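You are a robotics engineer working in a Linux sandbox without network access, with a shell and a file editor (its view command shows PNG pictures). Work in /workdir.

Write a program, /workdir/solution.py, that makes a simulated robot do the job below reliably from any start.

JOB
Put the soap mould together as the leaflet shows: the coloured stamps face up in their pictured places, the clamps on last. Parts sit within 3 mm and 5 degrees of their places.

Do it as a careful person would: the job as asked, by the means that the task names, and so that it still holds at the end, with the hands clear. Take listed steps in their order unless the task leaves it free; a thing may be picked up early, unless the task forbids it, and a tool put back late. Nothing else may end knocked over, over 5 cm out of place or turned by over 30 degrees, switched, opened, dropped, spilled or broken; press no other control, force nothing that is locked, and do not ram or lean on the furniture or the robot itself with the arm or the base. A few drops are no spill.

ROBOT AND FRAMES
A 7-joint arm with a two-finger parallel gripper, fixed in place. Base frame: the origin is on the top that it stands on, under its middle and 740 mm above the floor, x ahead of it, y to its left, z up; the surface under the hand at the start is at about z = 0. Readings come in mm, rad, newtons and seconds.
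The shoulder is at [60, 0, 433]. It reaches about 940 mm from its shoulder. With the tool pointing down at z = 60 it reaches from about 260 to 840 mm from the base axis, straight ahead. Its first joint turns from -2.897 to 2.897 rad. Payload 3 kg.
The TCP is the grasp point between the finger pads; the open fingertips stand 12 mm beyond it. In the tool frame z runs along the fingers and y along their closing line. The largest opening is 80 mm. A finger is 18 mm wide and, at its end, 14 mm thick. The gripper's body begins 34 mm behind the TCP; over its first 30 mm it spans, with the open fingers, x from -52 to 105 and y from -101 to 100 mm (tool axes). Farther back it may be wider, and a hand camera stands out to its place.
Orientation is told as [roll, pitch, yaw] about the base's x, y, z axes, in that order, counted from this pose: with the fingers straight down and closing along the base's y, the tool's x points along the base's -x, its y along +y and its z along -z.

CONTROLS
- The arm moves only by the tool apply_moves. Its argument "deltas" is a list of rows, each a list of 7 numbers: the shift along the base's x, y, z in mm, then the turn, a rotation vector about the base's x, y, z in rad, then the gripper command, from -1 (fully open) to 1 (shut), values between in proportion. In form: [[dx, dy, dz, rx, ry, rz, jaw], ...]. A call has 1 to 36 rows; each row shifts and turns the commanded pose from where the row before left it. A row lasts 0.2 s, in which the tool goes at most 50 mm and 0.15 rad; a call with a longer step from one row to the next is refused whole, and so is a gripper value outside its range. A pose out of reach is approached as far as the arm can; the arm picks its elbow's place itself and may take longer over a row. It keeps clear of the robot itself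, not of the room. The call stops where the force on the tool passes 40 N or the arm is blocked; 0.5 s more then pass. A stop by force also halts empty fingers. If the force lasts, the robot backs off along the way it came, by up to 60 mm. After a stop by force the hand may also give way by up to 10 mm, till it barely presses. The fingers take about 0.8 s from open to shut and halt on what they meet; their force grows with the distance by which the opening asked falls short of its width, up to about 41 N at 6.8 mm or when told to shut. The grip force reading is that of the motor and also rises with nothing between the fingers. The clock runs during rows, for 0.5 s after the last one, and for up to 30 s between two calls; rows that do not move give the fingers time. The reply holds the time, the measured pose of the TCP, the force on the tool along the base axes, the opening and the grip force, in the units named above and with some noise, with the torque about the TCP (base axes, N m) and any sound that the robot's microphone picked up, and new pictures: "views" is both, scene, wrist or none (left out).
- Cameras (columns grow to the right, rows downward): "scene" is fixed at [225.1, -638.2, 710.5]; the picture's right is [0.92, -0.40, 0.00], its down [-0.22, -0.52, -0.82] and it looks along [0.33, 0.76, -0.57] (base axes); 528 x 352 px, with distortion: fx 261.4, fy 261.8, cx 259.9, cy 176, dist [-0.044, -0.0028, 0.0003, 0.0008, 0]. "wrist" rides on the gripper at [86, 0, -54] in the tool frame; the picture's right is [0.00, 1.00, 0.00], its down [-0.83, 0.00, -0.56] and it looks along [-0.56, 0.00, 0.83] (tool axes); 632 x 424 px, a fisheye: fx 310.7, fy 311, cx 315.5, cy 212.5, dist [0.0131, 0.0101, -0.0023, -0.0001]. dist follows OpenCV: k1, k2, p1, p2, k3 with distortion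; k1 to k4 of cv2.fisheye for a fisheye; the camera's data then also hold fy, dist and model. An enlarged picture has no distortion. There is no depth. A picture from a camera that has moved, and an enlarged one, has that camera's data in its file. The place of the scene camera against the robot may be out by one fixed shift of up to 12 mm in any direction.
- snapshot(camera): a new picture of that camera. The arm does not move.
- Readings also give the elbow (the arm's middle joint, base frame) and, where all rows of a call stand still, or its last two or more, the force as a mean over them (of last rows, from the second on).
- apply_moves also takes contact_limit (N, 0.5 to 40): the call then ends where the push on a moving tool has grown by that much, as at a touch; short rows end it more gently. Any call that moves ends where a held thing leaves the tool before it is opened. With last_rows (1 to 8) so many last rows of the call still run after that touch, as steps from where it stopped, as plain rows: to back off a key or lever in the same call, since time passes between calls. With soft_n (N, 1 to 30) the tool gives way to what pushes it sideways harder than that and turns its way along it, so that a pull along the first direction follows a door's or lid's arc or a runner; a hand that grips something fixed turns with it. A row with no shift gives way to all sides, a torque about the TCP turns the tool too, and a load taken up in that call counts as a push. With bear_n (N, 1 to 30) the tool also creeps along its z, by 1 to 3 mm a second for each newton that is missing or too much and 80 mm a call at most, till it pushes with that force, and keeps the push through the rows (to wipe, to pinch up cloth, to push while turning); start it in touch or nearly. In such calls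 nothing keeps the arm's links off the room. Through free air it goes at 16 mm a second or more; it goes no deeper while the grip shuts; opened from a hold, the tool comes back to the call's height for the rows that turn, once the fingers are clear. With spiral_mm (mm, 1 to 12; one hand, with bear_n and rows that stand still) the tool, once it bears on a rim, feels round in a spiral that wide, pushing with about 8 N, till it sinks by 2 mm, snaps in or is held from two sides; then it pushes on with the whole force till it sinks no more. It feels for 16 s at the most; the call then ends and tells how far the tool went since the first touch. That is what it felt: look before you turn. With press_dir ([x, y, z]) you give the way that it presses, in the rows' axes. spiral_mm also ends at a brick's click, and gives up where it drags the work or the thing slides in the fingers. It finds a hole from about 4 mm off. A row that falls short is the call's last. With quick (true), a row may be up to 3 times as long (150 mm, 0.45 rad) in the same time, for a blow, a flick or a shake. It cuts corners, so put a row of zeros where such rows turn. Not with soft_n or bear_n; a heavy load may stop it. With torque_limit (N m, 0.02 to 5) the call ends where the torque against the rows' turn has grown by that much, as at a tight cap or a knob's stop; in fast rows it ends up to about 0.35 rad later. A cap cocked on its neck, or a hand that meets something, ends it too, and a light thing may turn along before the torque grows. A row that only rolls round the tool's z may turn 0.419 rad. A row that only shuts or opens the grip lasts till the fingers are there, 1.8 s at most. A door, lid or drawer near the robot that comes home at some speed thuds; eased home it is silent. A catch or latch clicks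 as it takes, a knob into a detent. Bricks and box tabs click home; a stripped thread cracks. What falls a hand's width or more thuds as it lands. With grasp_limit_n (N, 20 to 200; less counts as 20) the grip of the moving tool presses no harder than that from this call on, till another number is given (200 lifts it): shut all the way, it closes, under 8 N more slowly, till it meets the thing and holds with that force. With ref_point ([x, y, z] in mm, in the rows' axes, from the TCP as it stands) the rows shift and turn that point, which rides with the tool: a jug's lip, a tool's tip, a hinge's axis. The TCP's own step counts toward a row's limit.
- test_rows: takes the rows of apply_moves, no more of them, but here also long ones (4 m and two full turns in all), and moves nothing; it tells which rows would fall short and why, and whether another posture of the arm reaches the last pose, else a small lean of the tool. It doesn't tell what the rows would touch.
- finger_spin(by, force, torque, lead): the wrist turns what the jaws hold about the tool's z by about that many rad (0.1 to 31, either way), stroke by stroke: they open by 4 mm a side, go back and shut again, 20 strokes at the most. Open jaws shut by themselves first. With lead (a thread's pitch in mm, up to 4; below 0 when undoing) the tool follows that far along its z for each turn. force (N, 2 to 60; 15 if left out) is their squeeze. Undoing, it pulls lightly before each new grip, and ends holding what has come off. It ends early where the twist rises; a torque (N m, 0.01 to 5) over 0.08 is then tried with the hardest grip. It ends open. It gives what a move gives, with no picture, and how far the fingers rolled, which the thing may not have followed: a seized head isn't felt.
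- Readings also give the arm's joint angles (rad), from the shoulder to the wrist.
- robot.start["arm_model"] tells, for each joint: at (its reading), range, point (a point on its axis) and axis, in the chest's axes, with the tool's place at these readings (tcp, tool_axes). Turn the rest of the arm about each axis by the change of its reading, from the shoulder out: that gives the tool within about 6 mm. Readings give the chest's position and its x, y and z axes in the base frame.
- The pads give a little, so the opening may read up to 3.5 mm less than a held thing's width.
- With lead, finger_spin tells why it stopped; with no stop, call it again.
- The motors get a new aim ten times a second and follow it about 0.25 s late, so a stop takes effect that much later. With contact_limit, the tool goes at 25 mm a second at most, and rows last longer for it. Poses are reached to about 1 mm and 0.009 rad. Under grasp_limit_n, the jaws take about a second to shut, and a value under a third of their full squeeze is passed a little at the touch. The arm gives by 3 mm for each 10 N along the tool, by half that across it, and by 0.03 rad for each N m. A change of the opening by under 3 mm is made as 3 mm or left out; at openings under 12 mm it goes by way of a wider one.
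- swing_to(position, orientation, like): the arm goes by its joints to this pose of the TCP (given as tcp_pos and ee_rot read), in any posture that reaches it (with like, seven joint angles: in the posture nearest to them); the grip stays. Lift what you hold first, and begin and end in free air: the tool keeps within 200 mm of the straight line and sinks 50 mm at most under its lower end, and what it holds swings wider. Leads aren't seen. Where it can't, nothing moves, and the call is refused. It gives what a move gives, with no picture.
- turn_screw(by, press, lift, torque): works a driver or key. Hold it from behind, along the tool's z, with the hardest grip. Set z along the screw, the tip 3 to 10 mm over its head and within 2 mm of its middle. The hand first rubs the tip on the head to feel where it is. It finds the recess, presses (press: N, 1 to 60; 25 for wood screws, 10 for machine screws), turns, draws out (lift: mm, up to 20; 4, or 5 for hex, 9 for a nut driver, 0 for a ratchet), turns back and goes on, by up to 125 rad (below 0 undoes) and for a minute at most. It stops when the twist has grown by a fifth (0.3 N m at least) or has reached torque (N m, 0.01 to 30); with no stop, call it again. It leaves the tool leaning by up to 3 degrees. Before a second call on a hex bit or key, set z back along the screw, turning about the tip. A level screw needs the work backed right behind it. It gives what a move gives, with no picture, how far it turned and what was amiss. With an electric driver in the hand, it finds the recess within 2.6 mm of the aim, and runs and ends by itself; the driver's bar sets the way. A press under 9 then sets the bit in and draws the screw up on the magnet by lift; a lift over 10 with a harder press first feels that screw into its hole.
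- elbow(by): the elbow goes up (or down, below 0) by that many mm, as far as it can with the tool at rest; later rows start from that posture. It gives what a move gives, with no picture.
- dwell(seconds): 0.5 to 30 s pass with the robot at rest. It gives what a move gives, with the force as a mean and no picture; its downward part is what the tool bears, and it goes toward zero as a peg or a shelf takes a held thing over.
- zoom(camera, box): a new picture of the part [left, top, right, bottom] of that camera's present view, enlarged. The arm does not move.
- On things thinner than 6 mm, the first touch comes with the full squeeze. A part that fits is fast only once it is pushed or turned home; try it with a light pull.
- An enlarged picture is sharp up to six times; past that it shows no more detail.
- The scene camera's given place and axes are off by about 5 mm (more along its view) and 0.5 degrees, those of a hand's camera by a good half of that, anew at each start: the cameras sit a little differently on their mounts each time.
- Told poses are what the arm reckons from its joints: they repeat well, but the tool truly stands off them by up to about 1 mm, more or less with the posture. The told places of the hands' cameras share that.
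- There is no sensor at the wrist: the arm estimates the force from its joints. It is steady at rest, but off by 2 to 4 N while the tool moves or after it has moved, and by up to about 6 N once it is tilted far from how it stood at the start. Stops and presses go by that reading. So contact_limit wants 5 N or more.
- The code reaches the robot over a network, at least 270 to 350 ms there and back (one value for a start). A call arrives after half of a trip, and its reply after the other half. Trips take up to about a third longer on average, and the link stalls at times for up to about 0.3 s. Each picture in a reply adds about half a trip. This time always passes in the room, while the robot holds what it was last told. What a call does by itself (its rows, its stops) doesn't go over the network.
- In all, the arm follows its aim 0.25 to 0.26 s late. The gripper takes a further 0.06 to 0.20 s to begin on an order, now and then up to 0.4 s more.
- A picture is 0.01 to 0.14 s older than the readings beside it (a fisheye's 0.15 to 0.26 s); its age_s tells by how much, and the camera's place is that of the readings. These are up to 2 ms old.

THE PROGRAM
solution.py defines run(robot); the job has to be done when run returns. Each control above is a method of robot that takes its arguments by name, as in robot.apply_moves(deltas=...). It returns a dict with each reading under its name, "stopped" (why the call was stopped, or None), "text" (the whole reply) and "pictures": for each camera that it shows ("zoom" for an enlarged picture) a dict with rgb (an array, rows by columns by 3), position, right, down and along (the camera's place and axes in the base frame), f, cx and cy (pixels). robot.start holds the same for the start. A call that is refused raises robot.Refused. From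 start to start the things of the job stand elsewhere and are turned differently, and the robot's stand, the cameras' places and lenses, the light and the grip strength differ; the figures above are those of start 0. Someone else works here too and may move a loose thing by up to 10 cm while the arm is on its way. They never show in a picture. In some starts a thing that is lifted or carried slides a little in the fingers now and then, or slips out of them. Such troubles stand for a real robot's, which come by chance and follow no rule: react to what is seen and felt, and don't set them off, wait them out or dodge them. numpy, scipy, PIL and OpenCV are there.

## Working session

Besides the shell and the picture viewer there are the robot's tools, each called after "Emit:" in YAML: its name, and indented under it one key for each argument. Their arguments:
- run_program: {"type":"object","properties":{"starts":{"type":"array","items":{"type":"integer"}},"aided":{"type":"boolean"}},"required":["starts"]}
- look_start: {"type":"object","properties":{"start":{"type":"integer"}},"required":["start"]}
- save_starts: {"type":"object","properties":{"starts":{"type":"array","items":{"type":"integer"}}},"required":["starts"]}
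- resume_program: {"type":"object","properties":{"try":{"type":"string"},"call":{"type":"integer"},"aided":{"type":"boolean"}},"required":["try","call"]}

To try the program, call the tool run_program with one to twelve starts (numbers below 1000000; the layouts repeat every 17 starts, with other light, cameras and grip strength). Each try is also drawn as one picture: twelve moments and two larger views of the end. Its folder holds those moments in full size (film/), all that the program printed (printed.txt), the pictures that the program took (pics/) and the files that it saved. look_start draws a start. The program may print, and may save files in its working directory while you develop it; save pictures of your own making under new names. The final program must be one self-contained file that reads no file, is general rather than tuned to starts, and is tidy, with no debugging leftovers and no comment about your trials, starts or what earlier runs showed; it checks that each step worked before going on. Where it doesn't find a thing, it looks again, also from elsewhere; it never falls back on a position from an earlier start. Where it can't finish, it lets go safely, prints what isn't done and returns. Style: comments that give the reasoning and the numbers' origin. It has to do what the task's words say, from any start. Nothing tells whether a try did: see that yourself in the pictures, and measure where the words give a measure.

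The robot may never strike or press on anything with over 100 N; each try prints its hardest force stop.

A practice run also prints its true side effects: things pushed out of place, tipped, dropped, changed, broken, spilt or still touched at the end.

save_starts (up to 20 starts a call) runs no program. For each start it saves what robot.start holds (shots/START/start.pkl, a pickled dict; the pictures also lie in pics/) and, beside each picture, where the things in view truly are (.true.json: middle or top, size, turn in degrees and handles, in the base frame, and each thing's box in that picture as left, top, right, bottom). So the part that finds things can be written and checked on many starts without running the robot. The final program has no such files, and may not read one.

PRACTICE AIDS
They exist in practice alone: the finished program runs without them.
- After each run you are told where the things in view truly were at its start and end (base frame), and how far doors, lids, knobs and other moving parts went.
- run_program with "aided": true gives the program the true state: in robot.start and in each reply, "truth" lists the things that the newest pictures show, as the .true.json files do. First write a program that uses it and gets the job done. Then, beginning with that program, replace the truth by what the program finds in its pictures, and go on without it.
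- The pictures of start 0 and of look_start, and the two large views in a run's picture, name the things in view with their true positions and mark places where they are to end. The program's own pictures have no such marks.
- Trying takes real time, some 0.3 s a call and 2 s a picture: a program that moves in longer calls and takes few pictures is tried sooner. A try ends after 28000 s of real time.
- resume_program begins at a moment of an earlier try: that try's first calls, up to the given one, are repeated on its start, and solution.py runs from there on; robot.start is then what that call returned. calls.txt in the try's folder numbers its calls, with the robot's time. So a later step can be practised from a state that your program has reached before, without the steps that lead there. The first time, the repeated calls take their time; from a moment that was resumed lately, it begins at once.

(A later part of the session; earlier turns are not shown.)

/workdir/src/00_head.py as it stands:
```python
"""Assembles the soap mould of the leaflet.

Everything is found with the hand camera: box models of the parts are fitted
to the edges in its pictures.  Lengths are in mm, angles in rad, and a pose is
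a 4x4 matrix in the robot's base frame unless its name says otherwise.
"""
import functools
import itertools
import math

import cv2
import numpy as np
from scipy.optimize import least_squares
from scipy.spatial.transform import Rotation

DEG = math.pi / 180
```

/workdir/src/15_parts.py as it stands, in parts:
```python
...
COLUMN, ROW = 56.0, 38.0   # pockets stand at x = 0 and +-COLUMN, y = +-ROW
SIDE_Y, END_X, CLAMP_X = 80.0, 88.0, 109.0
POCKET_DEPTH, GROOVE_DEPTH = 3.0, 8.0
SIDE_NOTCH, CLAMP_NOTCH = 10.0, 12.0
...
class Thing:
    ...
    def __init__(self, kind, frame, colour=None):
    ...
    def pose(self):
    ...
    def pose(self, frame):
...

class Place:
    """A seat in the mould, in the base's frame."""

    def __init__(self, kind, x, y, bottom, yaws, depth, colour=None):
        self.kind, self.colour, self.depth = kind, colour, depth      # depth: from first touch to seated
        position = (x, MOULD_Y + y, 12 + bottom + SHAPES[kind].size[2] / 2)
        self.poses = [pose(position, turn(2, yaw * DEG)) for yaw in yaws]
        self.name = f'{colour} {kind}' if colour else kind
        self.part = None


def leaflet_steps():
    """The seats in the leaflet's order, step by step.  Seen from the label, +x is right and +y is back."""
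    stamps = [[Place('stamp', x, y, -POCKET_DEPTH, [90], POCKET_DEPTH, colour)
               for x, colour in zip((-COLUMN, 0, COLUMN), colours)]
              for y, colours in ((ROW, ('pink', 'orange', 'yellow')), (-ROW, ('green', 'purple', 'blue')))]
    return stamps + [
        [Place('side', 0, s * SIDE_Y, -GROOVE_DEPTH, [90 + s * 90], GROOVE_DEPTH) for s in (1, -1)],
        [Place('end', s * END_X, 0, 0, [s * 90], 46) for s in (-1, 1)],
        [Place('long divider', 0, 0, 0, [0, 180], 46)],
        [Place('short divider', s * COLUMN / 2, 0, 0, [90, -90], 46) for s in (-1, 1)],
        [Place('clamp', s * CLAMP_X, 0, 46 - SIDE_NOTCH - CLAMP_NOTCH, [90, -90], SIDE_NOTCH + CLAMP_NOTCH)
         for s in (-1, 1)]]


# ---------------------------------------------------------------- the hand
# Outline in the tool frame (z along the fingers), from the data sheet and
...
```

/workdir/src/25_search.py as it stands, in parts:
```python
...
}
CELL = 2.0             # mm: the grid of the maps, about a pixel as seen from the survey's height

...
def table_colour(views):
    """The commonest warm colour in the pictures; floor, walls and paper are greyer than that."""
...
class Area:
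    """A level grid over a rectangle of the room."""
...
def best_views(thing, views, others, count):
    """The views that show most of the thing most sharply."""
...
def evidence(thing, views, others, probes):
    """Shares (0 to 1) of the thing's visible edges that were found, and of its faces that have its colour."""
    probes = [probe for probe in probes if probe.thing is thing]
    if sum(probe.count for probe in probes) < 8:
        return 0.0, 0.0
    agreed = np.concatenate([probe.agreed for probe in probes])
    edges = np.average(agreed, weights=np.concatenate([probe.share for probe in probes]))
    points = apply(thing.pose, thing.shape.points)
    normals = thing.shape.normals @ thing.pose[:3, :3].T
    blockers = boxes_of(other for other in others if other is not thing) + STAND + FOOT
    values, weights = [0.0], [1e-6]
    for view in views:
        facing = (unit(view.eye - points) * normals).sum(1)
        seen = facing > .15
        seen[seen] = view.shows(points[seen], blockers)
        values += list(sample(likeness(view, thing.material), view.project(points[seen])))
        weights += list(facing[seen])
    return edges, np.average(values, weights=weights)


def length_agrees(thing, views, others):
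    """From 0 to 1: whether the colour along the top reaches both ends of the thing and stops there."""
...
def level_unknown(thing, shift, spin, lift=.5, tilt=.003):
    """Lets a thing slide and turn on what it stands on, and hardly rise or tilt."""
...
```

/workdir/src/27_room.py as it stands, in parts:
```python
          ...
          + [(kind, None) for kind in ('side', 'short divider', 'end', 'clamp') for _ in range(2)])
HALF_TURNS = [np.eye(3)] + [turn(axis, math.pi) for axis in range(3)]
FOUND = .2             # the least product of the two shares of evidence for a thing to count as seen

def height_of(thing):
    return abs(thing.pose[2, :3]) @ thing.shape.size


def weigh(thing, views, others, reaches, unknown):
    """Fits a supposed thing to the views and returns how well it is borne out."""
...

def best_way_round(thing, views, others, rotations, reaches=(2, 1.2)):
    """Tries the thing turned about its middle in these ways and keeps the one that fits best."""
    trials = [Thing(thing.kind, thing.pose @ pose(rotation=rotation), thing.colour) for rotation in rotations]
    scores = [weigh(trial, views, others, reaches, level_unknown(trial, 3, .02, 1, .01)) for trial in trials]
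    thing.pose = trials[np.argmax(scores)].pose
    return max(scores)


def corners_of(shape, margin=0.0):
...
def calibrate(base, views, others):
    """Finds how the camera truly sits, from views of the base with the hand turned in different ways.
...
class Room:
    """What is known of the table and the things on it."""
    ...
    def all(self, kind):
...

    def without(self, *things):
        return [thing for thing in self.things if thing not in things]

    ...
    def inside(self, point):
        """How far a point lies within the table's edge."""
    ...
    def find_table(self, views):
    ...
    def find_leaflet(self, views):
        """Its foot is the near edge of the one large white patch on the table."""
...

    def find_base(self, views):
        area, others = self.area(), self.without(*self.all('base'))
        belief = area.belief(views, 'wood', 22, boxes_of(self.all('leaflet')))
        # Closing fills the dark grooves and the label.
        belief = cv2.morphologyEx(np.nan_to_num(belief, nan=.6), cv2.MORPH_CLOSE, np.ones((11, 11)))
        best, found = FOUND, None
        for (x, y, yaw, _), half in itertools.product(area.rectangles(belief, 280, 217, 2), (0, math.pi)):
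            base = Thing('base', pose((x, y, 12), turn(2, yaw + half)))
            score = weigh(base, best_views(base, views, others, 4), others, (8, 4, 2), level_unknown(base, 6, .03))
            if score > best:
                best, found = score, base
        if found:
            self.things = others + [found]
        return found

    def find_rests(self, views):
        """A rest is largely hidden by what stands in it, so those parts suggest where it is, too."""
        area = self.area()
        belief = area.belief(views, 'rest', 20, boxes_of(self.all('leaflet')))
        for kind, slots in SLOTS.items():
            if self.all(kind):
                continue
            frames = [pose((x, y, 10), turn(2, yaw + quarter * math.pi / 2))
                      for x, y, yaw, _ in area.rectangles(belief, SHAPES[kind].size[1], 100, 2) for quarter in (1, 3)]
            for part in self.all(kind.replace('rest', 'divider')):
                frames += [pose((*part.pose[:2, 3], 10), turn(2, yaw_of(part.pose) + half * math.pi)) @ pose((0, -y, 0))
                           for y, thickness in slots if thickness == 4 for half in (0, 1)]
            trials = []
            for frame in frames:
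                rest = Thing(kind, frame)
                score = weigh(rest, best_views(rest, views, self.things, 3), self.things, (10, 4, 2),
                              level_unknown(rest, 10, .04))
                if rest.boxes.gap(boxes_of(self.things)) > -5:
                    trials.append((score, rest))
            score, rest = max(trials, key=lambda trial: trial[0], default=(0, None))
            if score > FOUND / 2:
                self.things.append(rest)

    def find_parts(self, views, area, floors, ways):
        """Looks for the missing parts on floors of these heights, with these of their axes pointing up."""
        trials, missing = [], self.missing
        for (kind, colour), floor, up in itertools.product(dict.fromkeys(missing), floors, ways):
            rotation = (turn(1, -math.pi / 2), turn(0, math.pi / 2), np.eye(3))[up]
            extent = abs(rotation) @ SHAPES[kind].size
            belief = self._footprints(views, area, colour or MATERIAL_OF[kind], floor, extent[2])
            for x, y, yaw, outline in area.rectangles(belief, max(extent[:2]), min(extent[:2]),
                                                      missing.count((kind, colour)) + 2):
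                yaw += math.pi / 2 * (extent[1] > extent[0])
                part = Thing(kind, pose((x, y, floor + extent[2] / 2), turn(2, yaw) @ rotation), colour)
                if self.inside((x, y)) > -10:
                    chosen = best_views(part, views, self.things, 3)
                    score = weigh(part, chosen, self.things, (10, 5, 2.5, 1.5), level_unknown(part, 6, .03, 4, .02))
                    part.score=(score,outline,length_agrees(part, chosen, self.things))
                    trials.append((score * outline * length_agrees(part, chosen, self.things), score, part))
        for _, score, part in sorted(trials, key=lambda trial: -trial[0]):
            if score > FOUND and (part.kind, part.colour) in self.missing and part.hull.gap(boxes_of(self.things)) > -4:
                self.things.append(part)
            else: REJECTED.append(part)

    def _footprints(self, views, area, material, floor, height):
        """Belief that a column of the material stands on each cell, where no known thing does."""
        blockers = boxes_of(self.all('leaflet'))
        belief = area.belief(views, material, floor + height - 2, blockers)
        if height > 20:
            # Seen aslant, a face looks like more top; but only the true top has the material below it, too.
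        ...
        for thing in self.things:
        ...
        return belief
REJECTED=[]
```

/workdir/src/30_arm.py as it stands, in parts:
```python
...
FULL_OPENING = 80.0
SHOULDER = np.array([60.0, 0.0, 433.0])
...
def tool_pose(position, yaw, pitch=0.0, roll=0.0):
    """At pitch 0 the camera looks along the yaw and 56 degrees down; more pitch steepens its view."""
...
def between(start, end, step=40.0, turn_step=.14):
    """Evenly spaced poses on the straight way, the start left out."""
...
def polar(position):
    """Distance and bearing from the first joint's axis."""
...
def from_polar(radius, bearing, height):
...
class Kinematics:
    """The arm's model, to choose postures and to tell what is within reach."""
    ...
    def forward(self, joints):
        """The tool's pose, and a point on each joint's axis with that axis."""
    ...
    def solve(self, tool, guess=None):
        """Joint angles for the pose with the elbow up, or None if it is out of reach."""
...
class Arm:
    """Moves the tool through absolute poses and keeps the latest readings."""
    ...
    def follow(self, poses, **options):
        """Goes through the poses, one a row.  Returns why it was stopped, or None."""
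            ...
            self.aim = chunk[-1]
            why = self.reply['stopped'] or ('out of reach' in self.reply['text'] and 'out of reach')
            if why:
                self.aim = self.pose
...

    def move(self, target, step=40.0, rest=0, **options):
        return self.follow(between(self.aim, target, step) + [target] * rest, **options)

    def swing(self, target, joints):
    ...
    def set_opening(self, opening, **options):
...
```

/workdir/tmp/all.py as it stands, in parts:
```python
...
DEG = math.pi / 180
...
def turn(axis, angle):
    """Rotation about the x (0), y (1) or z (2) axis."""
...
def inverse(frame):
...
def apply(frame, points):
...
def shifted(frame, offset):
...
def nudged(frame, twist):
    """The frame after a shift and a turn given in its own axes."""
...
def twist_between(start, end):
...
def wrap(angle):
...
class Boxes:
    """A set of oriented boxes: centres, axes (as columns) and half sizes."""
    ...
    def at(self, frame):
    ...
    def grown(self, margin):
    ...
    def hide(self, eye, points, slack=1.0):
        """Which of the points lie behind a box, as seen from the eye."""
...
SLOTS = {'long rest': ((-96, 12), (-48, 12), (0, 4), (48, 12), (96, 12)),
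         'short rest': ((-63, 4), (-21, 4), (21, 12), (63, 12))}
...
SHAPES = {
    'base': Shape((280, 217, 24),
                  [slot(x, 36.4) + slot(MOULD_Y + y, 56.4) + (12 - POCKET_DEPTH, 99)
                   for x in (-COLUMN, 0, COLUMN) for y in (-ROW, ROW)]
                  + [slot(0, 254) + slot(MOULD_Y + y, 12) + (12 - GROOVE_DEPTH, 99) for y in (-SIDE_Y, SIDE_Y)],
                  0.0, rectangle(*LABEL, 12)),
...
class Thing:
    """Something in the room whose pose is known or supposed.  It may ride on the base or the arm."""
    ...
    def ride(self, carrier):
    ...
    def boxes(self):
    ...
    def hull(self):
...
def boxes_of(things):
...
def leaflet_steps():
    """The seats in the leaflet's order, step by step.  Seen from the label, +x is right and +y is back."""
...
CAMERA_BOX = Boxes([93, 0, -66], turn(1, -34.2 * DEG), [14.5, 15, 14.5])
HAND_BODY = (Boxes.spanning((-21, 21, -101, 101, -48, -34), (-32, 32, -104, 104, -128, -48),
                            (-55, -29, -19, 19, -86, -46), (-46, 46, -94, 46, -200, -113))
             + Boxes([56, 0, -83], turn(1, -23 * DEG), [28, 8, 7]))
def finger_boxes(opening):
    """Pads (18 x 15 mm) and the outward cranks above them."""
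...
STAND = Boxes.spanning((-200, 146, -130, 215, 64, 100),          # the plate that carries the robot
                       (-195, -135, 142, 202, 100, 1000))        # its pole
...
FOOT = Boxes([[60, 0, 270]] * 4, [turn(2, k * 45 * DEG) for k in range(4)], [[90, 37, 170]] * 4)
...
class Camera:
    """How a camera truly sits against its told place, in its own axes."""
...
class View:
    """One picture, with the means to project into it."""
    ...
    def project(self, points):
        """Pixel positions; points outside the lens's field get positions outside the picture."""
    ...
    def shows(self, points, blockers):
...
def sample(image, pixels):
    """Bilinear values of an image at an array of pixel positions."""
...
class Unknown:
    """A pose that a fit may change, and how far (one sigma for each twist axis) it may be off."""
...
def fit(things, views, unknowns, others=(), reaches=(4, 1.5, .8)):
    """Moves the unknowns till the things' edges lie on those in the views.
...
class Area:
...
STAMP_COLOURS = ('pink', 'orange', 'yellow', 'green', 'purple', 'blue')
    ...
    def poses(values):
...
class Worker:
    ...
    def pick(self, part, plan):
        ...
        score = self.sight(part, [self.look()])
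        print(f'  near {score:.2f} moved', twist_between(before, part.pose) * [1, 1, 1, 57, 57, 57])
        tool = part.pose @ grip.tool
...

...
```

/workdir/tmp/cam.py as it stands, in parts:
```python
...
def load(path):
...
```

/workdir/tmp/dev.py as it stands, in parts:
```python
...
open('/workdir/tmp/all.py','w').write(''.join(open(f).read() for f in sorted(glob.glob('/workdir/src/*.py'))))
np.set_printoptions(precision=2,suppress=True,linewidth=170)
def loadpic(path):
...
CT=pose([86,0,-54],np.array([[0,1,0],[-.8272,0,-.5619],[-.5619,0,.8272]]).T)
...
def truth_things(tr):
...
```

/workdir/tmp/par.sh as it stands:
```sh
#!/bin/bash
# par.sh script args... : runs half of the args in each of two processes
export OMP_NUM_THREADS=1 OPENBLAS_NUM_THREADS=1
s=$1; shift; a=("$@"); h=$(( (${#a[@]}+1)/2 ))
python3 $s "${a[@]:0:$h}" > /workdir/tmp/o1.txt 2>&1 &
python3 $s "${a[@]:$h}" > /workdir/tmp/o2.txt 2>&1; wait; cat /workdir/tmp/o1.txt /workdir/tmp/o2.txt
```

View /workdir/tmp/a.png

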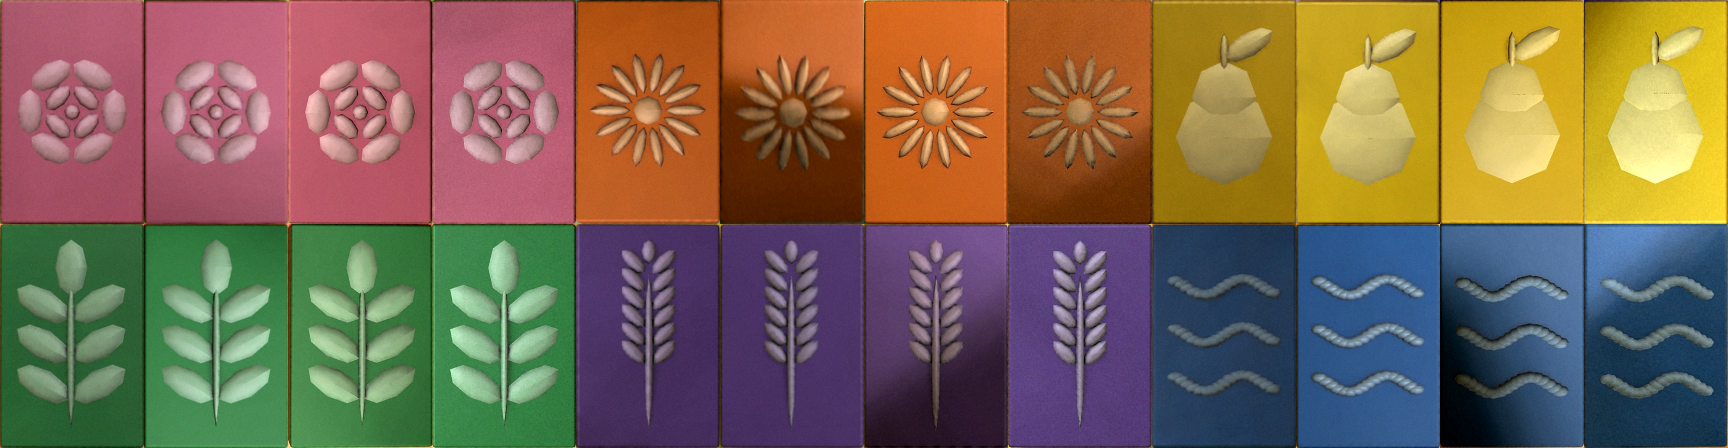

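```bash
cd /workdir; python3 - <<'E'
p='src/15_parts.py'; s=open(p).read()
s=s.replace('''    def __init__(self, kind, x, y, bottom, yaws, depth, colour=None):
        self.kind, self.colour, self.depth = kind, colour, depth      # depth: from first touch to seated
''','''    def __init__(self, kind, x, y, bottom, yaws, colour=None):
        self.kind, self.colour = kind, colour
        self.depth, self.guided = TRAVEL_IN_SEAT[kind]
''')
s=s.replace('''class Place:''','''# For each kind: its way from the first touch to its seat, and how far above the seat it is
# guided well enough to be let go, should the fingers meet a neighbour first.
TRAVEL_IN_SEAT = {'stamp': (POCKET_DEPTH, 0), 'side': (GROOVE_DEPTH, 0), 'end': (46, 0), 'long divider': (46, 0),
                  'short divider': (46, 0), 'clamp': (SIDE_NOTCH + CLAMP_NOTCH, 5)}
# Three motifs have a top: it is raised at these points (x, +-y) and flat at those opposite.
# The rose, the daisy and the waves look the same either way round.
MOTIF_MARKS = {'yellow': ((-7, 9), (-9, 8), (-11, 7.5)),        # the pear's belly
               'green': ((19, 2), (20, 2), (21, 1.8)),          # the sprig's top leaf
               'purple': ((12, 4), (15.5, 4), (19, 4))}         # the lavender's upper blossoms


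class Place:''')
a=s.index("    stamps = [[Place"); b=s.index("# ---------------------------------------------------------------- the hand")
s=s[:a]+'''    stamps = [[Place('stamp', x, y, -POCKET_DEPTH, [90] if colour in MOTIF_MARKS else [90, -90], colour)
               for x, colour in zip((-COLUMN, 0, COLUMN), colours)]
              for y, colours in ((ROW, ('pink', 'orange', 'yellow')), (-ROW, ('green', 'purple', 'blue')))]
    return stamps + [
        [Place('side', 0, s * SIDE_Y, -GROOVE_DEPTH, [90 + s * 90]) for s in (1, -1)],
        [Place('end', s * END_X, 0, 0, [s * 90]) for s in (-1, 1)],
        [Place('long divider', 0, 0, 0, [0, 180])],
        [Place('short divider', s * COLUMN / 2, 0, 0, [90, -90]) for s in (-1, 1)],
        [Place('clamp', s * CLAMP_X, 0, 46 - SIDE_NOTCH - CLAMP_NOTCH, [90, -90]) for s in (-1, 1)]]


'''+s[b:]
s=s.replace('''        self.poses = [pose(position, turn(2, yaw * DEG)) for yaw in yaws]
''','''        self.poses = [pose(position, turn(2, yaw * DEG)) for yaw in yaws]
        if kind == 'end':                        # its groove runs right through, so either edge may be up
            self.poses.append(self.poses[0] @ pose(rotation=turn(1, math.pi)))
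''')
open(p,'w').write(s)

p='src/25_search.py'; s=open(p).read()
s=s.replace('''    edges = np.average(agreed, weights=np.concatenate([probe.share for probe in probes]))
''','''    # Each direction of edges has a say of its own: else the long ones would outvote a plank's ends.
    direction = np.concatenate([abs(np.diff(thing.shape.edge_ends[probe.edge], axis=1)[:, 0]).argmax(1) for probe in probes])
    share = np.concatenate([probe.share for probe in probes])
    edges = np.average(agreed, weights=share / np.sqrt(np.bincount(direction, share)[direction] + 3))
''')
s+='''

def paleness(stamp, view, points):
    """The raised motif is paler than the stamp's face, in light and shade alike."""
    on_top = np.c_[points, np.full(len(points), np.sign(stamp.pose[2, 2]) * stamp.shape.size[2] / 2)]
    values = sample(view.log, view.project(apply(stamp.pose, on_top)))
    return values.min(1) - values.max(1)


def turn_to_motif(stamp, view):
    """Turns the model of a flat-lying stamp so that its motif is where the picture shows it."""
    field = np.array(list(itertools.product(np.arange(-20, 21), np.arange(-12, 13))))
    plain = np.percentile(paleness(stamp, view, field), [40, 94])
    face_up = plain[1] - plain[0] > MOTIF_CONTRAST
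    if face_up != (stamp.pose[2, 2] > 0):
        stamp.pose = stamp.pose @ pose(rotation=turn(0, math.pi))
    if face_up and stamp.colour in MOTIF_MARKS:
        marks = np.array([(x + dx, s * y) for x, y in MOTIF_MARKS[stamp.colour] for s in (-1, 1) for dx in (-1, 0, 1)])
        if paleness(stamp, view, marks).mean() < paleness(stamp, view, -marks).mean():
            stamp.pose = stamp.pose @ pose(rotation=turn(2, math.pi))
'''
s=s.replace("CELL = 2.0 ","MOTIF_CONTRAST = .1    # half of what the faintest motif shows against its face\nCELL = 2.0 ")
open(p,'w').write(s)
E
cat > tmp/t1.py <<'E'
exec(open('/workdir/tmp/dev.py').read())
D=[x for f in sorted(glob.glob('/workdir/runs/017_*/motifs.pkl')) for x in pickle.load(open(f,'rb'))]
for c in STAMP_COLOURS:
    o=[]
    for k,im in D:
        if k==c:
            L=np.log(cv2.GaussianBlur(im.astype(np.float32),(0,0),1)+20); P=L.min(2)-L.max(2)
            f=lambda p: sample(P,np.c_[(18-p[:,1])*4,(28-p[:,0])*4])
            field=np.array(list(itertools.product(np.arange(-20,21),np.arange(-12,13))))
            pl=np.percentile(f(field),[40,94]); r=[pl[1]-pl[0]]
            rim=np.array([(x,s*15.5) for x in range(-22,23) for s in(-1,1)]); r.append(np.ptp(np.percentile(f(rim),[40,94])))
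            if c in MOTIF_MARKS:
                m=np.array([(x+dx,s*y) for x,y in MOTIF_MARKS[c] for s in(-1,1) for dx in(-1,0,1)]); r.append(f(m).mean()-f(-m).mean())
            o.append(np.array(r))
    print(c,*o)
E
python3 tmp/t1.py; tmp/par.sh tmp/det.py 35 37 39 41 42 44 46 47 50 | sed 's/\[[-0-9. ]*\] rpy \[[-0-9. ]*\]//; s/(.leaflet[^)]*))//' | grep -v "^   low"
```

```text
pink [0.17 0.02] [0.18 0.02] [0.2  0.02] [0.19 0.02]
orange [0.41 0.08] [0.3  0.25] [0.43 0.09] [0.35 0.06]
yellow [0.43 0.05 0.47] [0.47 0.06 0.48] [0.43 0.08 0.5 ] [0.48 0.06 0.55]
green [0.18 0.03 0.23] [0.18 0.03 0.17] [0.12 0.04 0.13] [0.18 0.03 0.24]
purple [0.2  0.02 0.18] [0.21 0.01 0.2 ] [0.14 0.04 0.12] [0.21 0.01 0.21]
blue [0.24 0.02] [0.32 0.04] [0.25 0.04] [0.34 0.06]
1 3 3 1s (7.82, 0.42) 0.64 [283.88 399.54  12.  ]  19 missing [] 
   bad [, ('short divider', 7, 1, (0.51, 0.82, 0.74)), ('long rest', 999, 0, (1.0, 1.0))] 
3 3 3 1s (1.86, 0.27) 0.61 [234.41 250.33  12.  ]  19 missing [] 
   bad [, ('green stamp', 4, 0, (0.81, 0.85, 0.94)), ('clamp', 3, 1, (0.66, 0.59, 0.72)), ('long divider', 11, 1, (0.47, 0.65, 0.64)), ('short divider', 9, 0, (0.26, 0.82, 0.45)), ('long rest', 1, 180, (1.0, 1.0)), ('short rest', 43, 0, (1.0, 1.0))] 
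5 3 4 1s (1.88, 0.15) 0.63 [412.82  10.74  12.01]  19 missing [] 
   bad [, ('long divider', 5, 0, (0.47, 0.75, 0.87)), ('short divider', 1008, 89, (0.2, 0.57, 0.48))] 
7 3 5 1s (5.83, 0.05) 0.64 [413.38  81.76  12.  ]  19 missing [] 
   bad [, ('end', 4, 0, (0.55, 0.72, 0.99)), ('short divider', 8, 1, (0.47, 0.63, 0.83)), ('long rest', 999, 0, (1.0, 1.0))] 
8 3 3 1s (2.89, 0.3) 0.65 [342.49 -59.78  12.  ]  18 missing [('long divider', None)] 
   bad [('clamp', 1, 3, (0.64, 0.64, 0.84)), ('short divider', 602, 13, (0.58, 0.69, 0.71))] 
10 3 3 1s (8.58, 0.07) 0.63 [284.03  99.81  12.01]  18 missing [('end', None)] 
   bad [, ('short divider', 6, 1, (0.53, 0.76, 0.8)), ('long divider', 6, 0, (0.47, 0.69, 0.66)), ('long rest', 1, 180, (1.0, 1.0))] 
12 3 4 1s (6.18, 0.24) 0.64 [483.45  81.22  12.  ]  19 missing [] 
   bad [, ('clamp', 1, 3, (0.54, 0.53, 0.8)), ('long rest', 999, 0, (1.0, 1.0)), ('short divider', 347, 57, (0.26, 0.54, 0.5))] 
13 3 3 1s (6.66, 0.48) 0.63 [ 549.48 -134.95   12.  ]  18 missing [('long divider', None)] 
   bad [, ('short divider', 9, 0, (0.45, 0.81, 0.77)), ('long rest', 999, 0, (1.0, 1.0))] 
16 3 3 1s (5.53, 0.3) 0.63 [284.87 299.34  12.  ]  19 missing [] 
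   bad [] 
```

```bash
cd /workdir; sed -i 's/^MOTIF_CONTRAST = .1 /MOTIF_CONTRAST = .07/' src/25_search.py
python3 - <<'E'
p='src/27_room.py'; s=open(p).read()
s=s.replace("                    part.score=(score,outline,length_agrees(part, chosen, self.things))\n","").replace("            else: REJECTED.append(part)\n","").replace("REJECTED=[]\n","")
s=s.replace('''    def find_rests(self, views):
        """A rest is largely hidden by what stands in it, so those parts suggest where it is, too."""
        area = self.area()
''','''    def find_rests(self, views, area):
        """A rest is largely hidden by what stands in it, so those parts suggest where it is, too."""
''')
s=s.replace('''            for part in self.all(kind.replace('rest', 'divider')):''','''            for part in self.loose(kind.replace('rest', 'divider')):''')
s=s.replace('''    def without(self''','''    def loose(self, kind, colour=None):
        return [thing for thing in self.all(kind) if thing.colour == colour and thing.carrier is None]

    def without(self''')
s=s.replace('''    def find_base(self, views):
        area, others = self.area(), self.without(*self.all('base'))
''','''    def find_base(self, views):
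        """Returns the base's pose, or None."""
        area, others = self.area(), self.all('leaflet')
''')
s=s.replace('''                best, found = score, base
        if found:
            self.things = others + [found]
        return found
''','''                best, found = score, base.pose
        return found
''')
s=s.replace('''    def _footprints(''','''    def forget_what_has_gone(self, view):
        """Drops the loose things that the view ought to show and does not."""
        for thing in [t for t in self.things if t.carrier is None and t.kind not in ('base', 'leaflet')]:
            others = self.without(thing)
            points = apply(thing.pose, thing.shape.points * 1.02)
            points = points[points[:, 2] > points[:, 2].max() - 3]
            if (view.shows(points, boxes_of(others) + STAND + FOOT).mean() > .6
                    and np.linalg.norm(view.eye - thing.pose[:3, 3]) < 420):
                trial = Thing(thing.kind, thing.pose, thing.colour)
                if weigh(trial, [view], others, (8, 4, 2), level_unknown(trial, 5, .03, 3, .02)) < FOUND / 3:
                    self.things.remove(thing)

    def _footprints(''')
s=s.replace('''def best_way_round(thing, views, others, rotations, reaches=(2, 1.2)):
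    """Tries the thing turned about its middle in these ways and keeps the one that fits best."""
    trials = [Thing(thing.kind, thing.pose @ pose(rotation=rotation), thing.colour) for rotation in rotations]
    scores = [weigh(trial, views, others, reaches, level_unknown(trial, 3, .02, 1, .01)) for trial in trials]
    thing.pose = trials[np.argmax(scores)].pose
    return max(scores)
''','''def reconsider(part, view, others):
    """Fits a part anew to a close view: shifted along itself, turned over, and as its like of another length.

    Returns the best of these, as a new thing, with its score.
    """
    def best_of(trials, reaches):
        scores = [weigh(trial, [view], others, reaches, level_unknown(trial, 5, .04, 3, .05))
                  * length_agrees(trial, [view], others) for trial in trials]
        return trials[np.argmax(scores)], max(scores)

    kinds = next((pair for pair in LOOK_ALIKES if part.kind in pair), [part.kind])
    trials = []
    for kind in kinds:
        slack = abs(SHAPES[kind].size[0] - part.shape.size[0]) / 2 or 10
        trials += [Thing(kind, nudged(part.pose, [x, 0, 0, 0, 0, 0]), part.colour) for x in (0, -slack, slack)]
    best, score = best_of(trials, (10, 5, 2.5, 1.2))
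    if best.kind == 'stamp':
        return best, score
    return best_of([Thing(best.kind, best.pose @ pose(rotation=half)) for half in HALF_TURNS], (3, 1.5, 1))
''')
s=s.replace("HALF_TURNS =","LOOK_ALIKES = (('long divider', 'short divider'), ('side', 'end'))\nHALF_TURNS =")
s=s.replace('''def height_of(thing):
    return abs(thing.pose[2, :3]) @ thing.shape.size


''','')
open(p,'w').write(s)

p='src/30_arm.py'; s=open(p).read()
s=s.replace('''            why = self.reply['stopped'] or ('out of reach' in self.reply['text'] and 'out of reach')
''','''            miss = twist_between(self.aim, self.pose)
            short = np.linalg.norm(miss[:3]) > 6 or np.linalg.norm(miss[3:]) > 3 * DEG
            why = self.reply['stopped'] or (short and 'the arm fell short')
''')
s=s.replace('''    def move(self, target, step=40.0, rest=0, **options):
        return self.follow(between(self.aim, target, step) + [target] * rest, **options)
''','''    def move(self, *targets, step=25.0, **options):
        """Straight from each pose to the next, `step` mm a row."""
        return self.follow([row for a, b in zip((self.aim,) + targets, targets) for row in between(a, b, step)], **options)
''')
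open(p,'w').write(s)
E
cat > src/40_plan.py <<'E'


# ---------------------------------------------------------------- planning grips and ways

TRAVEL_Z = 175.0               # a held part then passes well over the mould and the rests, which are under 80 mm high
ROOM_TO_TAKE, ROOM_TO_LEAVE = 9.0, 2.5      # mm between each open finger and the part; seated stamps stand 20 mm apart


def hand_boxes(opening):
    return finger_boxes(opening) + HAND_BODY + CAMERA_BOX


def lowest(boxes):
    return (boxes.centre[:, 2] - (abs(boxes.axes[:, 2]) * boxes.half).sum(1)).min()


def highest(boxes):
    return (boxes.centre[:, 2] + (abs(boxes.axes[:, 2]) * boxes.half).sum(1)).max()


class Grip:
    """The tool's pose in a part's frame, the width between the pads, and how deep they reach over the part."""

    def __init__(self, tool, width, bite):
        self.tool, self.width, self.bite = tool, width, bite


@functools.lru_cache(None)
def grips_for(kind):
    """All grips, their tool poses and how awkward each is.  The fingers come over any face, leaning about their closing line."""
    size, grips, costs, axes = SHAPES[kind].size, [], [], np.eye(3)
    for close, over in itertools.permutations(range(3), 2):
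        if size[close] > FULL_OPENING - 2 * ROOM_TO_TAKE:
            continue
        along = 3 - close - over
        most = max(size[along] / 2 - 8, 0)
        offsets = [s * d for d in (0, 10, 20, 35, 55, 75, 100) if d <= most for s in ((1, -1) if d else (1,))]
        bites = [d for d in (3.2, 5, 6, 10, 14, 20) if d < size[over] and (d > 4 or size[over] < 5)]
        for face, side, lean, offset, bite in itertools.product(
                (1, -1), (1, -1), np.arange(-40, 41, 10) * DEG, offsets, bites):
            z, y = -face * axes[over], side * axes[close]
            x = np.cross(y, z)
            reach = 12 * math.cos(lean) + 9 * abs(math.sin(lean))        # from the TCP to the pad's deepest corner
            tool = pose(offset * axes[along] - (size[over] / 2 - bite + reach) * z - 6 * math.sin(lean) * x,
                        np.c_[x, y, z] @ turn(1, lean))
            # Its weight twists a part out of a grip that is off its middle, shallow or on a pad's corner.
            cost = (abs(offset) / (8 + .2 * most)) ** 1.3 + 12 / bite + (lean / (25 * DEG)) ** 2 + size[close] / 30
            # Only the near end shows how far along itself a plain plank sits in the fingers.
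            if kind not in ('stamp', 'side') and abs(apply(tool, CAMERA_BOX.centre[0])[0]) < size[0] / 2 + 17:
                cost += 3
            grips.append(Grip(tool, size[close], bite))
            costs.append(cost)
    return grips, np.array([grip.tool for grip in grips]), np.array(costs)


class Way:
    """Tool poses from a working pose out into free air, and the arm's posture at the last."""

    def __init__(self, poses, joints):
        self.poses, self.joints = poses, joints


class Target:
    """Where a part is to go: into a place of the mould, or (without one) on to the table."""

    def __init__(self, frame, place=None):
        self.pose, self.place = frame, place
        self.depth, self.guided = (place.depth, place.guided) if place else (0, 0)


class Plan:
    def __init__(self, part, grip, target, fetch, cost):
        self.part, self.grip, self.target, self.fetch, self.cost = part, grip, target, fetch, cost


class Planner:
    def __init__(self, model, room, mount):
        self.model, self.room, self.mount = model, room, mount      # mount: the camera in the tool's frame

    def obstacles(self, *left_out):
        return boxes_of(self.room.without(*left_out)) + STAND + FOOT + self.room.walls

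    @staticmethod
    def fits(hand, tool, obstacles, margin):
        placed = hand.at(tool)
        return lowest(placed) > .6 and placed.gap(obstacles, margin + 1) > margin

    def way_out(self, tool, hand, load, rise, obstacles, margin):
        """Rises by at least `rise`, then goes on to the travel height: upright if it can, else aslant."""
        joints = self.model.solve(tool)
        if joints is None:
            return None
        bearing = polar(tool[:3, 3])[1]
        outward, ahead = np.array([math.cos(bearing), math.sin(bearing), 0]), np.array([1., 0, 0])
        hang = tool[2, 3] - lowest((hand + load).at(tool))
        climb = np.array([0, 0, max(TRAVEL_Z, hang + 125, tool[2, 3] + rise + 20) - tool[2, 3]])
        for first, aside, level in ((rise + 20, 0 * ahead, 0), (rise + 20, 70 * outward, 0), (rise, 70 * outward, 0),
                                    (rise, 140 * outward, 0), (rise, 110 * ahead, 0), (rise, -70 * outward, 0),
                                    (rise, 110 * ahead, .6), (rise, 110 * outward, .6)):
            up = np.array([0, 0, min(first, climb[2] - 10)])
            poses = [tool] + [shifted(tool, offset) for offset in [up] + [up + level * aside] * (level > 0) + [climb + aside]]
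            steps = [p for a, b in zip(poses, poses[1:]) for p in between(a, b, 20)]
            if not all(self.fits(hand, p, obstacles, margin) for p in steps):
                continue
            if not all(load.at(p).gap(obstacles, 1) > .5 for p in steps if p[2, 3] - tool[2, 3] >= rise):
                continue
            posture = joints
            for step in steps[1::2] + poses[-1:]:
                posture = None if posture is None else self.model.solve(step, posture)
            if posture is not None:
                plain = self.model.solve(poses[-1])
                return Way(poses, plain if plain is not None and abs(plain[6] - posture[6]) < 2 else posture)
        return None

    def bring(self, part, grip, target, obstacles):
        """The way out from the target, along which the part is brought."""
        hand = hand_boxes(grip.width + 2 * ROOM_TO_LEAVE)
        tool, margin = shifted(target.pose @ grip.tool, [0, 0, target.guided]), .5 if target.place else 10
        if not self.fits(hand, tool, obstacles, margin):
            return None
        return self.way_out(tool, hand, part.shape.boxes.at(inverse(grip.tool)),
                            max(target.depth + 8 - target.guided, grip.bite + 5), obstacles, margin)

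    def plan(self, part, targets, refused=(), effort=40):
        """The handiest grip that takes the part from where it is to one of the targets, or None."""
        grips, tools, costs = grips_for(part.kind)
        obstacles, rise, ranked = self.obstacles(part), self.rise_for(part), []
        for n, target in enumerate(targets):
            ends = [frame @ tools for frame in (part.pose, target.pose)]
            # The tool points down more than sideways, and its fingers close about level.
            good = np.all([(end[:, 2, 2] < -.3) & (abs(end[:, 2, 1]) < .5) for end in ends], 0)
            total = costs + sum(self._strain(end) for end in ends)
            for grip in refused:        # grips like one that has failed come last
                total += 4 * (abs(tools - grip.tool) < [.2, .2, .2, 12]).all((1, 2))
            ranked += [(total[k], k, n) for k in np.flatnonzero(good)]
        ranked.sort()
        hopeless = set()
        for loss, margin in ((0, 5), (2, 2.5), (4, 1)):
            fetches, tried = {}, 0
            for cost, k, n in ranked:
                grip, target = grips[k], targets[n]
                if (k, n) in hopeless or fetches.get(k, True) is None:
                    continue
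                hand, tool = hand_boxes(grip.width + 2 * ROOM_TO_TAKE), part.pose @ grip.tool
                if (not self.fits(hand, tool, obstacles, margin) or self.model.solve(tool) is None
                        or part.shape.hull.at(inverse(grip.tool)).gap(HAND_BODY + CAMERA_BOX, 6) < 5):
                    fetches[k] = None
                elif not self.bring(part, grip, target, obstacles):
                    hopeless.add((k, n))
                else:
                    fetches[k] = self.way_out(tool, hand, part.shape.boxes.at(inverse(grip.tool)),
                                              max(rise, grip.bite + 5), obstacles, margin)
                    if fetches[k]:
                        return Plan(part, grip, target, fetches[k], cost + loss)
                    tried += 1
                    if tried > effort:
                        break
        return None

    def free_spots(self, part, rotations):
        """Targets on the emptiest handy patch of the table, for the part turned in these ways."""
        obstacles = self.obstacles(part)
        need = max(part.shape.size[0] / 2 + 30, 125)

        def worth(spot):
            gap = min(Boxes([*spot[:2], 40], np.eye(3), [1, 1, 60]).gap(obstacles, need), self.room.inside(spot))
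            return gap - abs(polar(spot)[0] - 480) / 20 - np.linalg.norm(spot[:2] - part.pose[:2, 3]) / 100

        spot = max((from_polar(radius, bearing * DEG, 0) for radius in range(330, 700, 45) for bearing in range(-110, 111, 5)),
                   key=worth)
        return [Target(pose(spot + [0, 0, abs(rotation[2]) @ part.shape.size / 2],
                            turn(2, polar(spot)[1] + quarter * math.pi / 2) @ rotation))
                for rotation in rotations for quarter in range(4)]

    def vantage(self, points, height, twists):
        """A reachable tool pose and posture from which the camera sees the points from about this height."""
        middle = points.mean(0)
        radius, bearing = polar(middle)
        obstacles, screens = self.obstacles(), boxes_of(self.room.all('leaflet')) + STAND + FOOT
        trials = []
        for (rank, twist), pitch, out, back, up in itertools.product(
                enumerate(twists), (25, 12, 38, 0, -15), (0, 60, -60, 120, -120, 200, -200), (0, 50, 100), (0, 60, 140)):
            tool = tool_pose((0, 0, 0), bearing + twist * DEG, pitch * DEG)
            eye = (from_polar(radius + out, bearing, middle[2] + height + up)
                   - turn(2, bearing + twist * DEG) @ [back, 0, 0])
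            tool[:3, 3] = eye - tool[:3, :3] @ self.mount[:3, 3]
            x, y, z = apply(inverse(tool @ self.mount), points).T
            # The picture reaches 39 degrees up; from 15 degrees down the fingers are in it.
            seen = (abs(np.arctan2(x, z)) < 50 * DEG) & (abs(np.arctan2(y, z) + 10 * DEG) < 26 * DEG)
            cost = np.linalg.norm(eye - middle) / 40 + 12 * (1 - seen.mean()) + .5 * rank + abs(pitch - 20) / 60
            trials.append((cost + self._strain(tool[None])[0] / 2, tool, eye))
        best = None
        for cost, tool, eye in sorted(trials, key=lambda trial: trial[0])[:400]:
            if best and cost > best[0]:
                break
            cost += 12 * screens.hide(eye, points).mean()
            body = hand_boxes(FULL_OPENING).at(tool)
            if (not best or cost < best[0]) and lowest(body) > 125 and body.gap(obstacles, 31) > 30:
                joints = self.model.solve(tool)
                if joints is not None and abs(joints[2]) < .5:
                    best = cost, tool, joints
        return best and best[1:]

    def swing_is_clear(self, start, end, body, obstacles):
        """Follows the straight way between two postures."""
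        for part in np.linspace(0, 1, 3 + int(abs(end - start).max() / .08))[1:-1]:
            placed = body.at(self.model.forward(start + part * (end - start))[0])
            if lowest(placed) < 95 or placed.gap(obstacles, 13) < 12:
                return False
        return True

    @staticmethod
    def _strain(tools):
        """What it costs the arm to hold the tool so: it likes its wrist 300 to 730 mm out, and the last joint off its stops."""
        wrist = tools[:, :2, 3] - 250 * tools[:, :2, 2] - SHOULDER[:2]
        radius = np.linalg.norm(wrist, axis=1)
        twist = wrap(np.arctan2(-tools[:, 0, 1], tools[:, 1, 1]) - np.arctan2(wrist[:, 1], wrist[:, 0]) - 45 * DEG)
        return (np.maximum(0, 300 - radius) / 25 + np.maximum(0, radius - 730) / 15
                + np.maximum(0, abs(twist) - 145 * DEG) / (10 * DEG) + 3 * (1 + tools[:, 2, 2]))

    def rise_for(self, part):
        """How far the part must go straight up to be clear of what it stands in or beside."""
        near = [thing for thing in self.room.without(part) if thing.kind != 'leaflet' and part.hull.gap(thing.hull, 9) < 4]
        return max([0] + [highest(thing.hull) - lowest(part.hull) for thing in near]) + 6
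E
cat > src/50_work.py <<'E'


# ---------------------------------------------------------------- the hand and its eye

TOUCH = 9.0            # N: above the force reading's own wander, and too little to harm anything
HOVER = 7.0            # mm between a held part and its seat's rim while both are measured
SURE = .3              # the least score for a part seen from close by


class Trouble(Exception):
    """A step did not work out; the part is tried afresh."""


class Hand:
    """Looks, travels and keeps track of what the fingers hold."""

    def __init__(self, robot):
        self.robot, self.arm = robot, Arm(robot)
        self.camera, self.room = Camera(), Room()
        mount = inverse(self.arm.pose) @ View(robot.start['pictures']['wrist'], self.camera).told
        self.planner = Planner(self.arm.model, self.room, mount)
        self.held, self.grip = None, None
        self.way = None                  # the way out, while the hand is down among the things
        self.last_seen = {}              # by a part's name, where it was before it got lost

    def _view(self, picture):
        return View(picture, self.camera, (finger_boxes(self.arm.width).grown(2.5) + HAND_BODY).at(self.arm.pose))

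    def look(self):
        return self._view(self.robot.snapshot(camera='wrist')['pictures']['wrist'])

    def enlarge(self, view, points):
        """An enlarged picture of the part of the view that holds these points, by six times at most."""
        height, width = view.rgb.shape[:2]
        pixels = view.project(points)
        half = np.clip(np.ptp(pixels, axis=0).max() / 2 + 14, width / 12, height / 2 - 1)
        middle = np.clip((pixels.min(0) + pixels.max(0)) / 2, half, np.array([width, height]) - half)
        box = [int(value) for value in (*(middle - half), *(middle + half))]
        return self._view(self.robot.zoom(camera='wrist', box=box)['pictures']['zoom'])

    def look_at(self, points, height, twists=(0, 180, 90, -90)):
        vantage = self.planner.vantage(points, height, twists)
        if not vantage:
            raise Trouble('no place to look from')
        self.travel(*vantage)
        return self.look()

    def body(self):
        hand = hand_boxes(self.arm.width)
        return hand + self.held.shape.hull.at(self.held.local) if self.held else hand

    def travel(self, target, joints):
        """Swings to a pose in free air: directly, or else by way of higher ones."""
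        def aloft(tool):
            radius, bearing = polar(tool[:3, 3])
            high = pose(from_polar(np.clip(radius, 400, 600), bearing, 420), tool[:3, :3])
            return high, self.arm.model.solve(high)

        self.withdraw()
        obstacles = self.planner.obstacles(self.held)
        here, there = aloft(self.arm.pose), aloft(target)
        for via in ([], [there], [here], [here, there]):
            stops = via + [(target, joints)]
            postures = [self.arm.joints] + [posture for _, posture in stops]
            if all(posture is not None for posture in postures) and all(
                    self.planner.swing_is_clear(a, b, self.body(), obstacles) for a, b in zip(postures, postures[1:])):
                try:
                    for stop in stops:
                        self.check(self.arm.swing(*stop))
                    return
                except self.robot.Refused as refusal:
                    LOG('  refused', refusal)
                    continue
        raise Trouble('no clear way')

    def check(self, stopped=None):
        """Raises the trouble, if the last move was stopped or has lost what the fingers held."""
        if self.held and self.arm.width < self.grip.width - min(4, self.grip.width / 2):
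            part, self.held = self.held, None
            self.forget(part)
            raise Trouble(f'the {part.name} slipped out')
        if stopped:
            raise Trouble(stopped)

    def forget(self, part):
        self.last_seen[part.name] = part.pose[:3, 3]
        self.room.things = self.room.without(part)

    def descend(self, way):
        """Comes down a way from free air to its last corner, slowly once the fingers are near the things."""
        self.travel(way.poses[-1], way.joints)
        self.way = way
        self.check(self.arm.move(*way.poses[-2:0:-1], step=14))

    def withdraw(self):
        """Goes straight up from wherever the hand is, and on along the way out."""
        way, self.way = self.way, None
        if way:
            rise = way.poses[1][2, 3] - self.arm.aim[2, 3]
            if rise > 1:
                self.check(self.arm.move(shifted(self.arm.aim, [0, 0, rise]), step=9))
            self.check(self.arm.move(*way.poses[2:]))

    def settle_on(self, target):
        """The arm ignores turns under half a degree, so it comes to the pose from a wider turn and from above."""
        aside = pose(target[:3, 3] + [0, 0, 4], turn(2, 1.5 * DEG) @ target[:3, :3])
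        self.check(self.arm.move(aside, aside, target, target, step=12))
E
cat > src/60_parts.py <<'E'


# ---------------------------------------------------------------- finding, taking and seating parts

# Further tries at a seat, in mm along and across the part, in case the pictures mislead a little.
NUDGES = ((0, 0), (0, 0), (.9, 0), (-.9, 0), (0, .7), (0, -.7), (1.8, 0), (-1.8, 0))
UPRIGHT = [np.eye(3)]
ON_END = [turn(1, -math.pi / 2), turn(1, math.pi / 2)]


class Assembler(Hand):
    def __init__(self, robot):
        super().__init__(robot)
        self.base = None
        self.places = [place for step in leaflet_steps() for place in step]

    # ------------------------------------------------------------ finding

    def survey(self):
        """Looks over the table from two rings of poses, 400 mm up, and learns how the camera sits."""
        arm, room, views = self.arm, self.room, []
        self.check(arm.move(shifted(arm.aim, [0, 0, max(0, 400 - arm.aim[2, 3])]), step=40))
        for radius, pitch, bearings in ((360, 38, (85, 50, 17, -17, -50, -85)), (560, 16, (-60, -25, 10, 45, 78))):
            for bearing in bearings:
                tool = tool_pose(from_polar(radius, bearing * DEG, 400), bearing * DEG, pitch * DEG)
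                self.travel(tool, arm.model.solve(tool))
                views.append(self.look())
        self.camera.table = table_colour(views)
        room.find_table(views)
        room.find_leaflet(views)
        found = room.find_base(views)
        if found is None:
            raise Trouble('the base is nowhere to be seen')
        base = Thing('base', found)
        close = [self.look_at(apply(found, .7 * corners_of(base.shape)), 290, [twist]) for twist in (-90, 0, 90, 180)]
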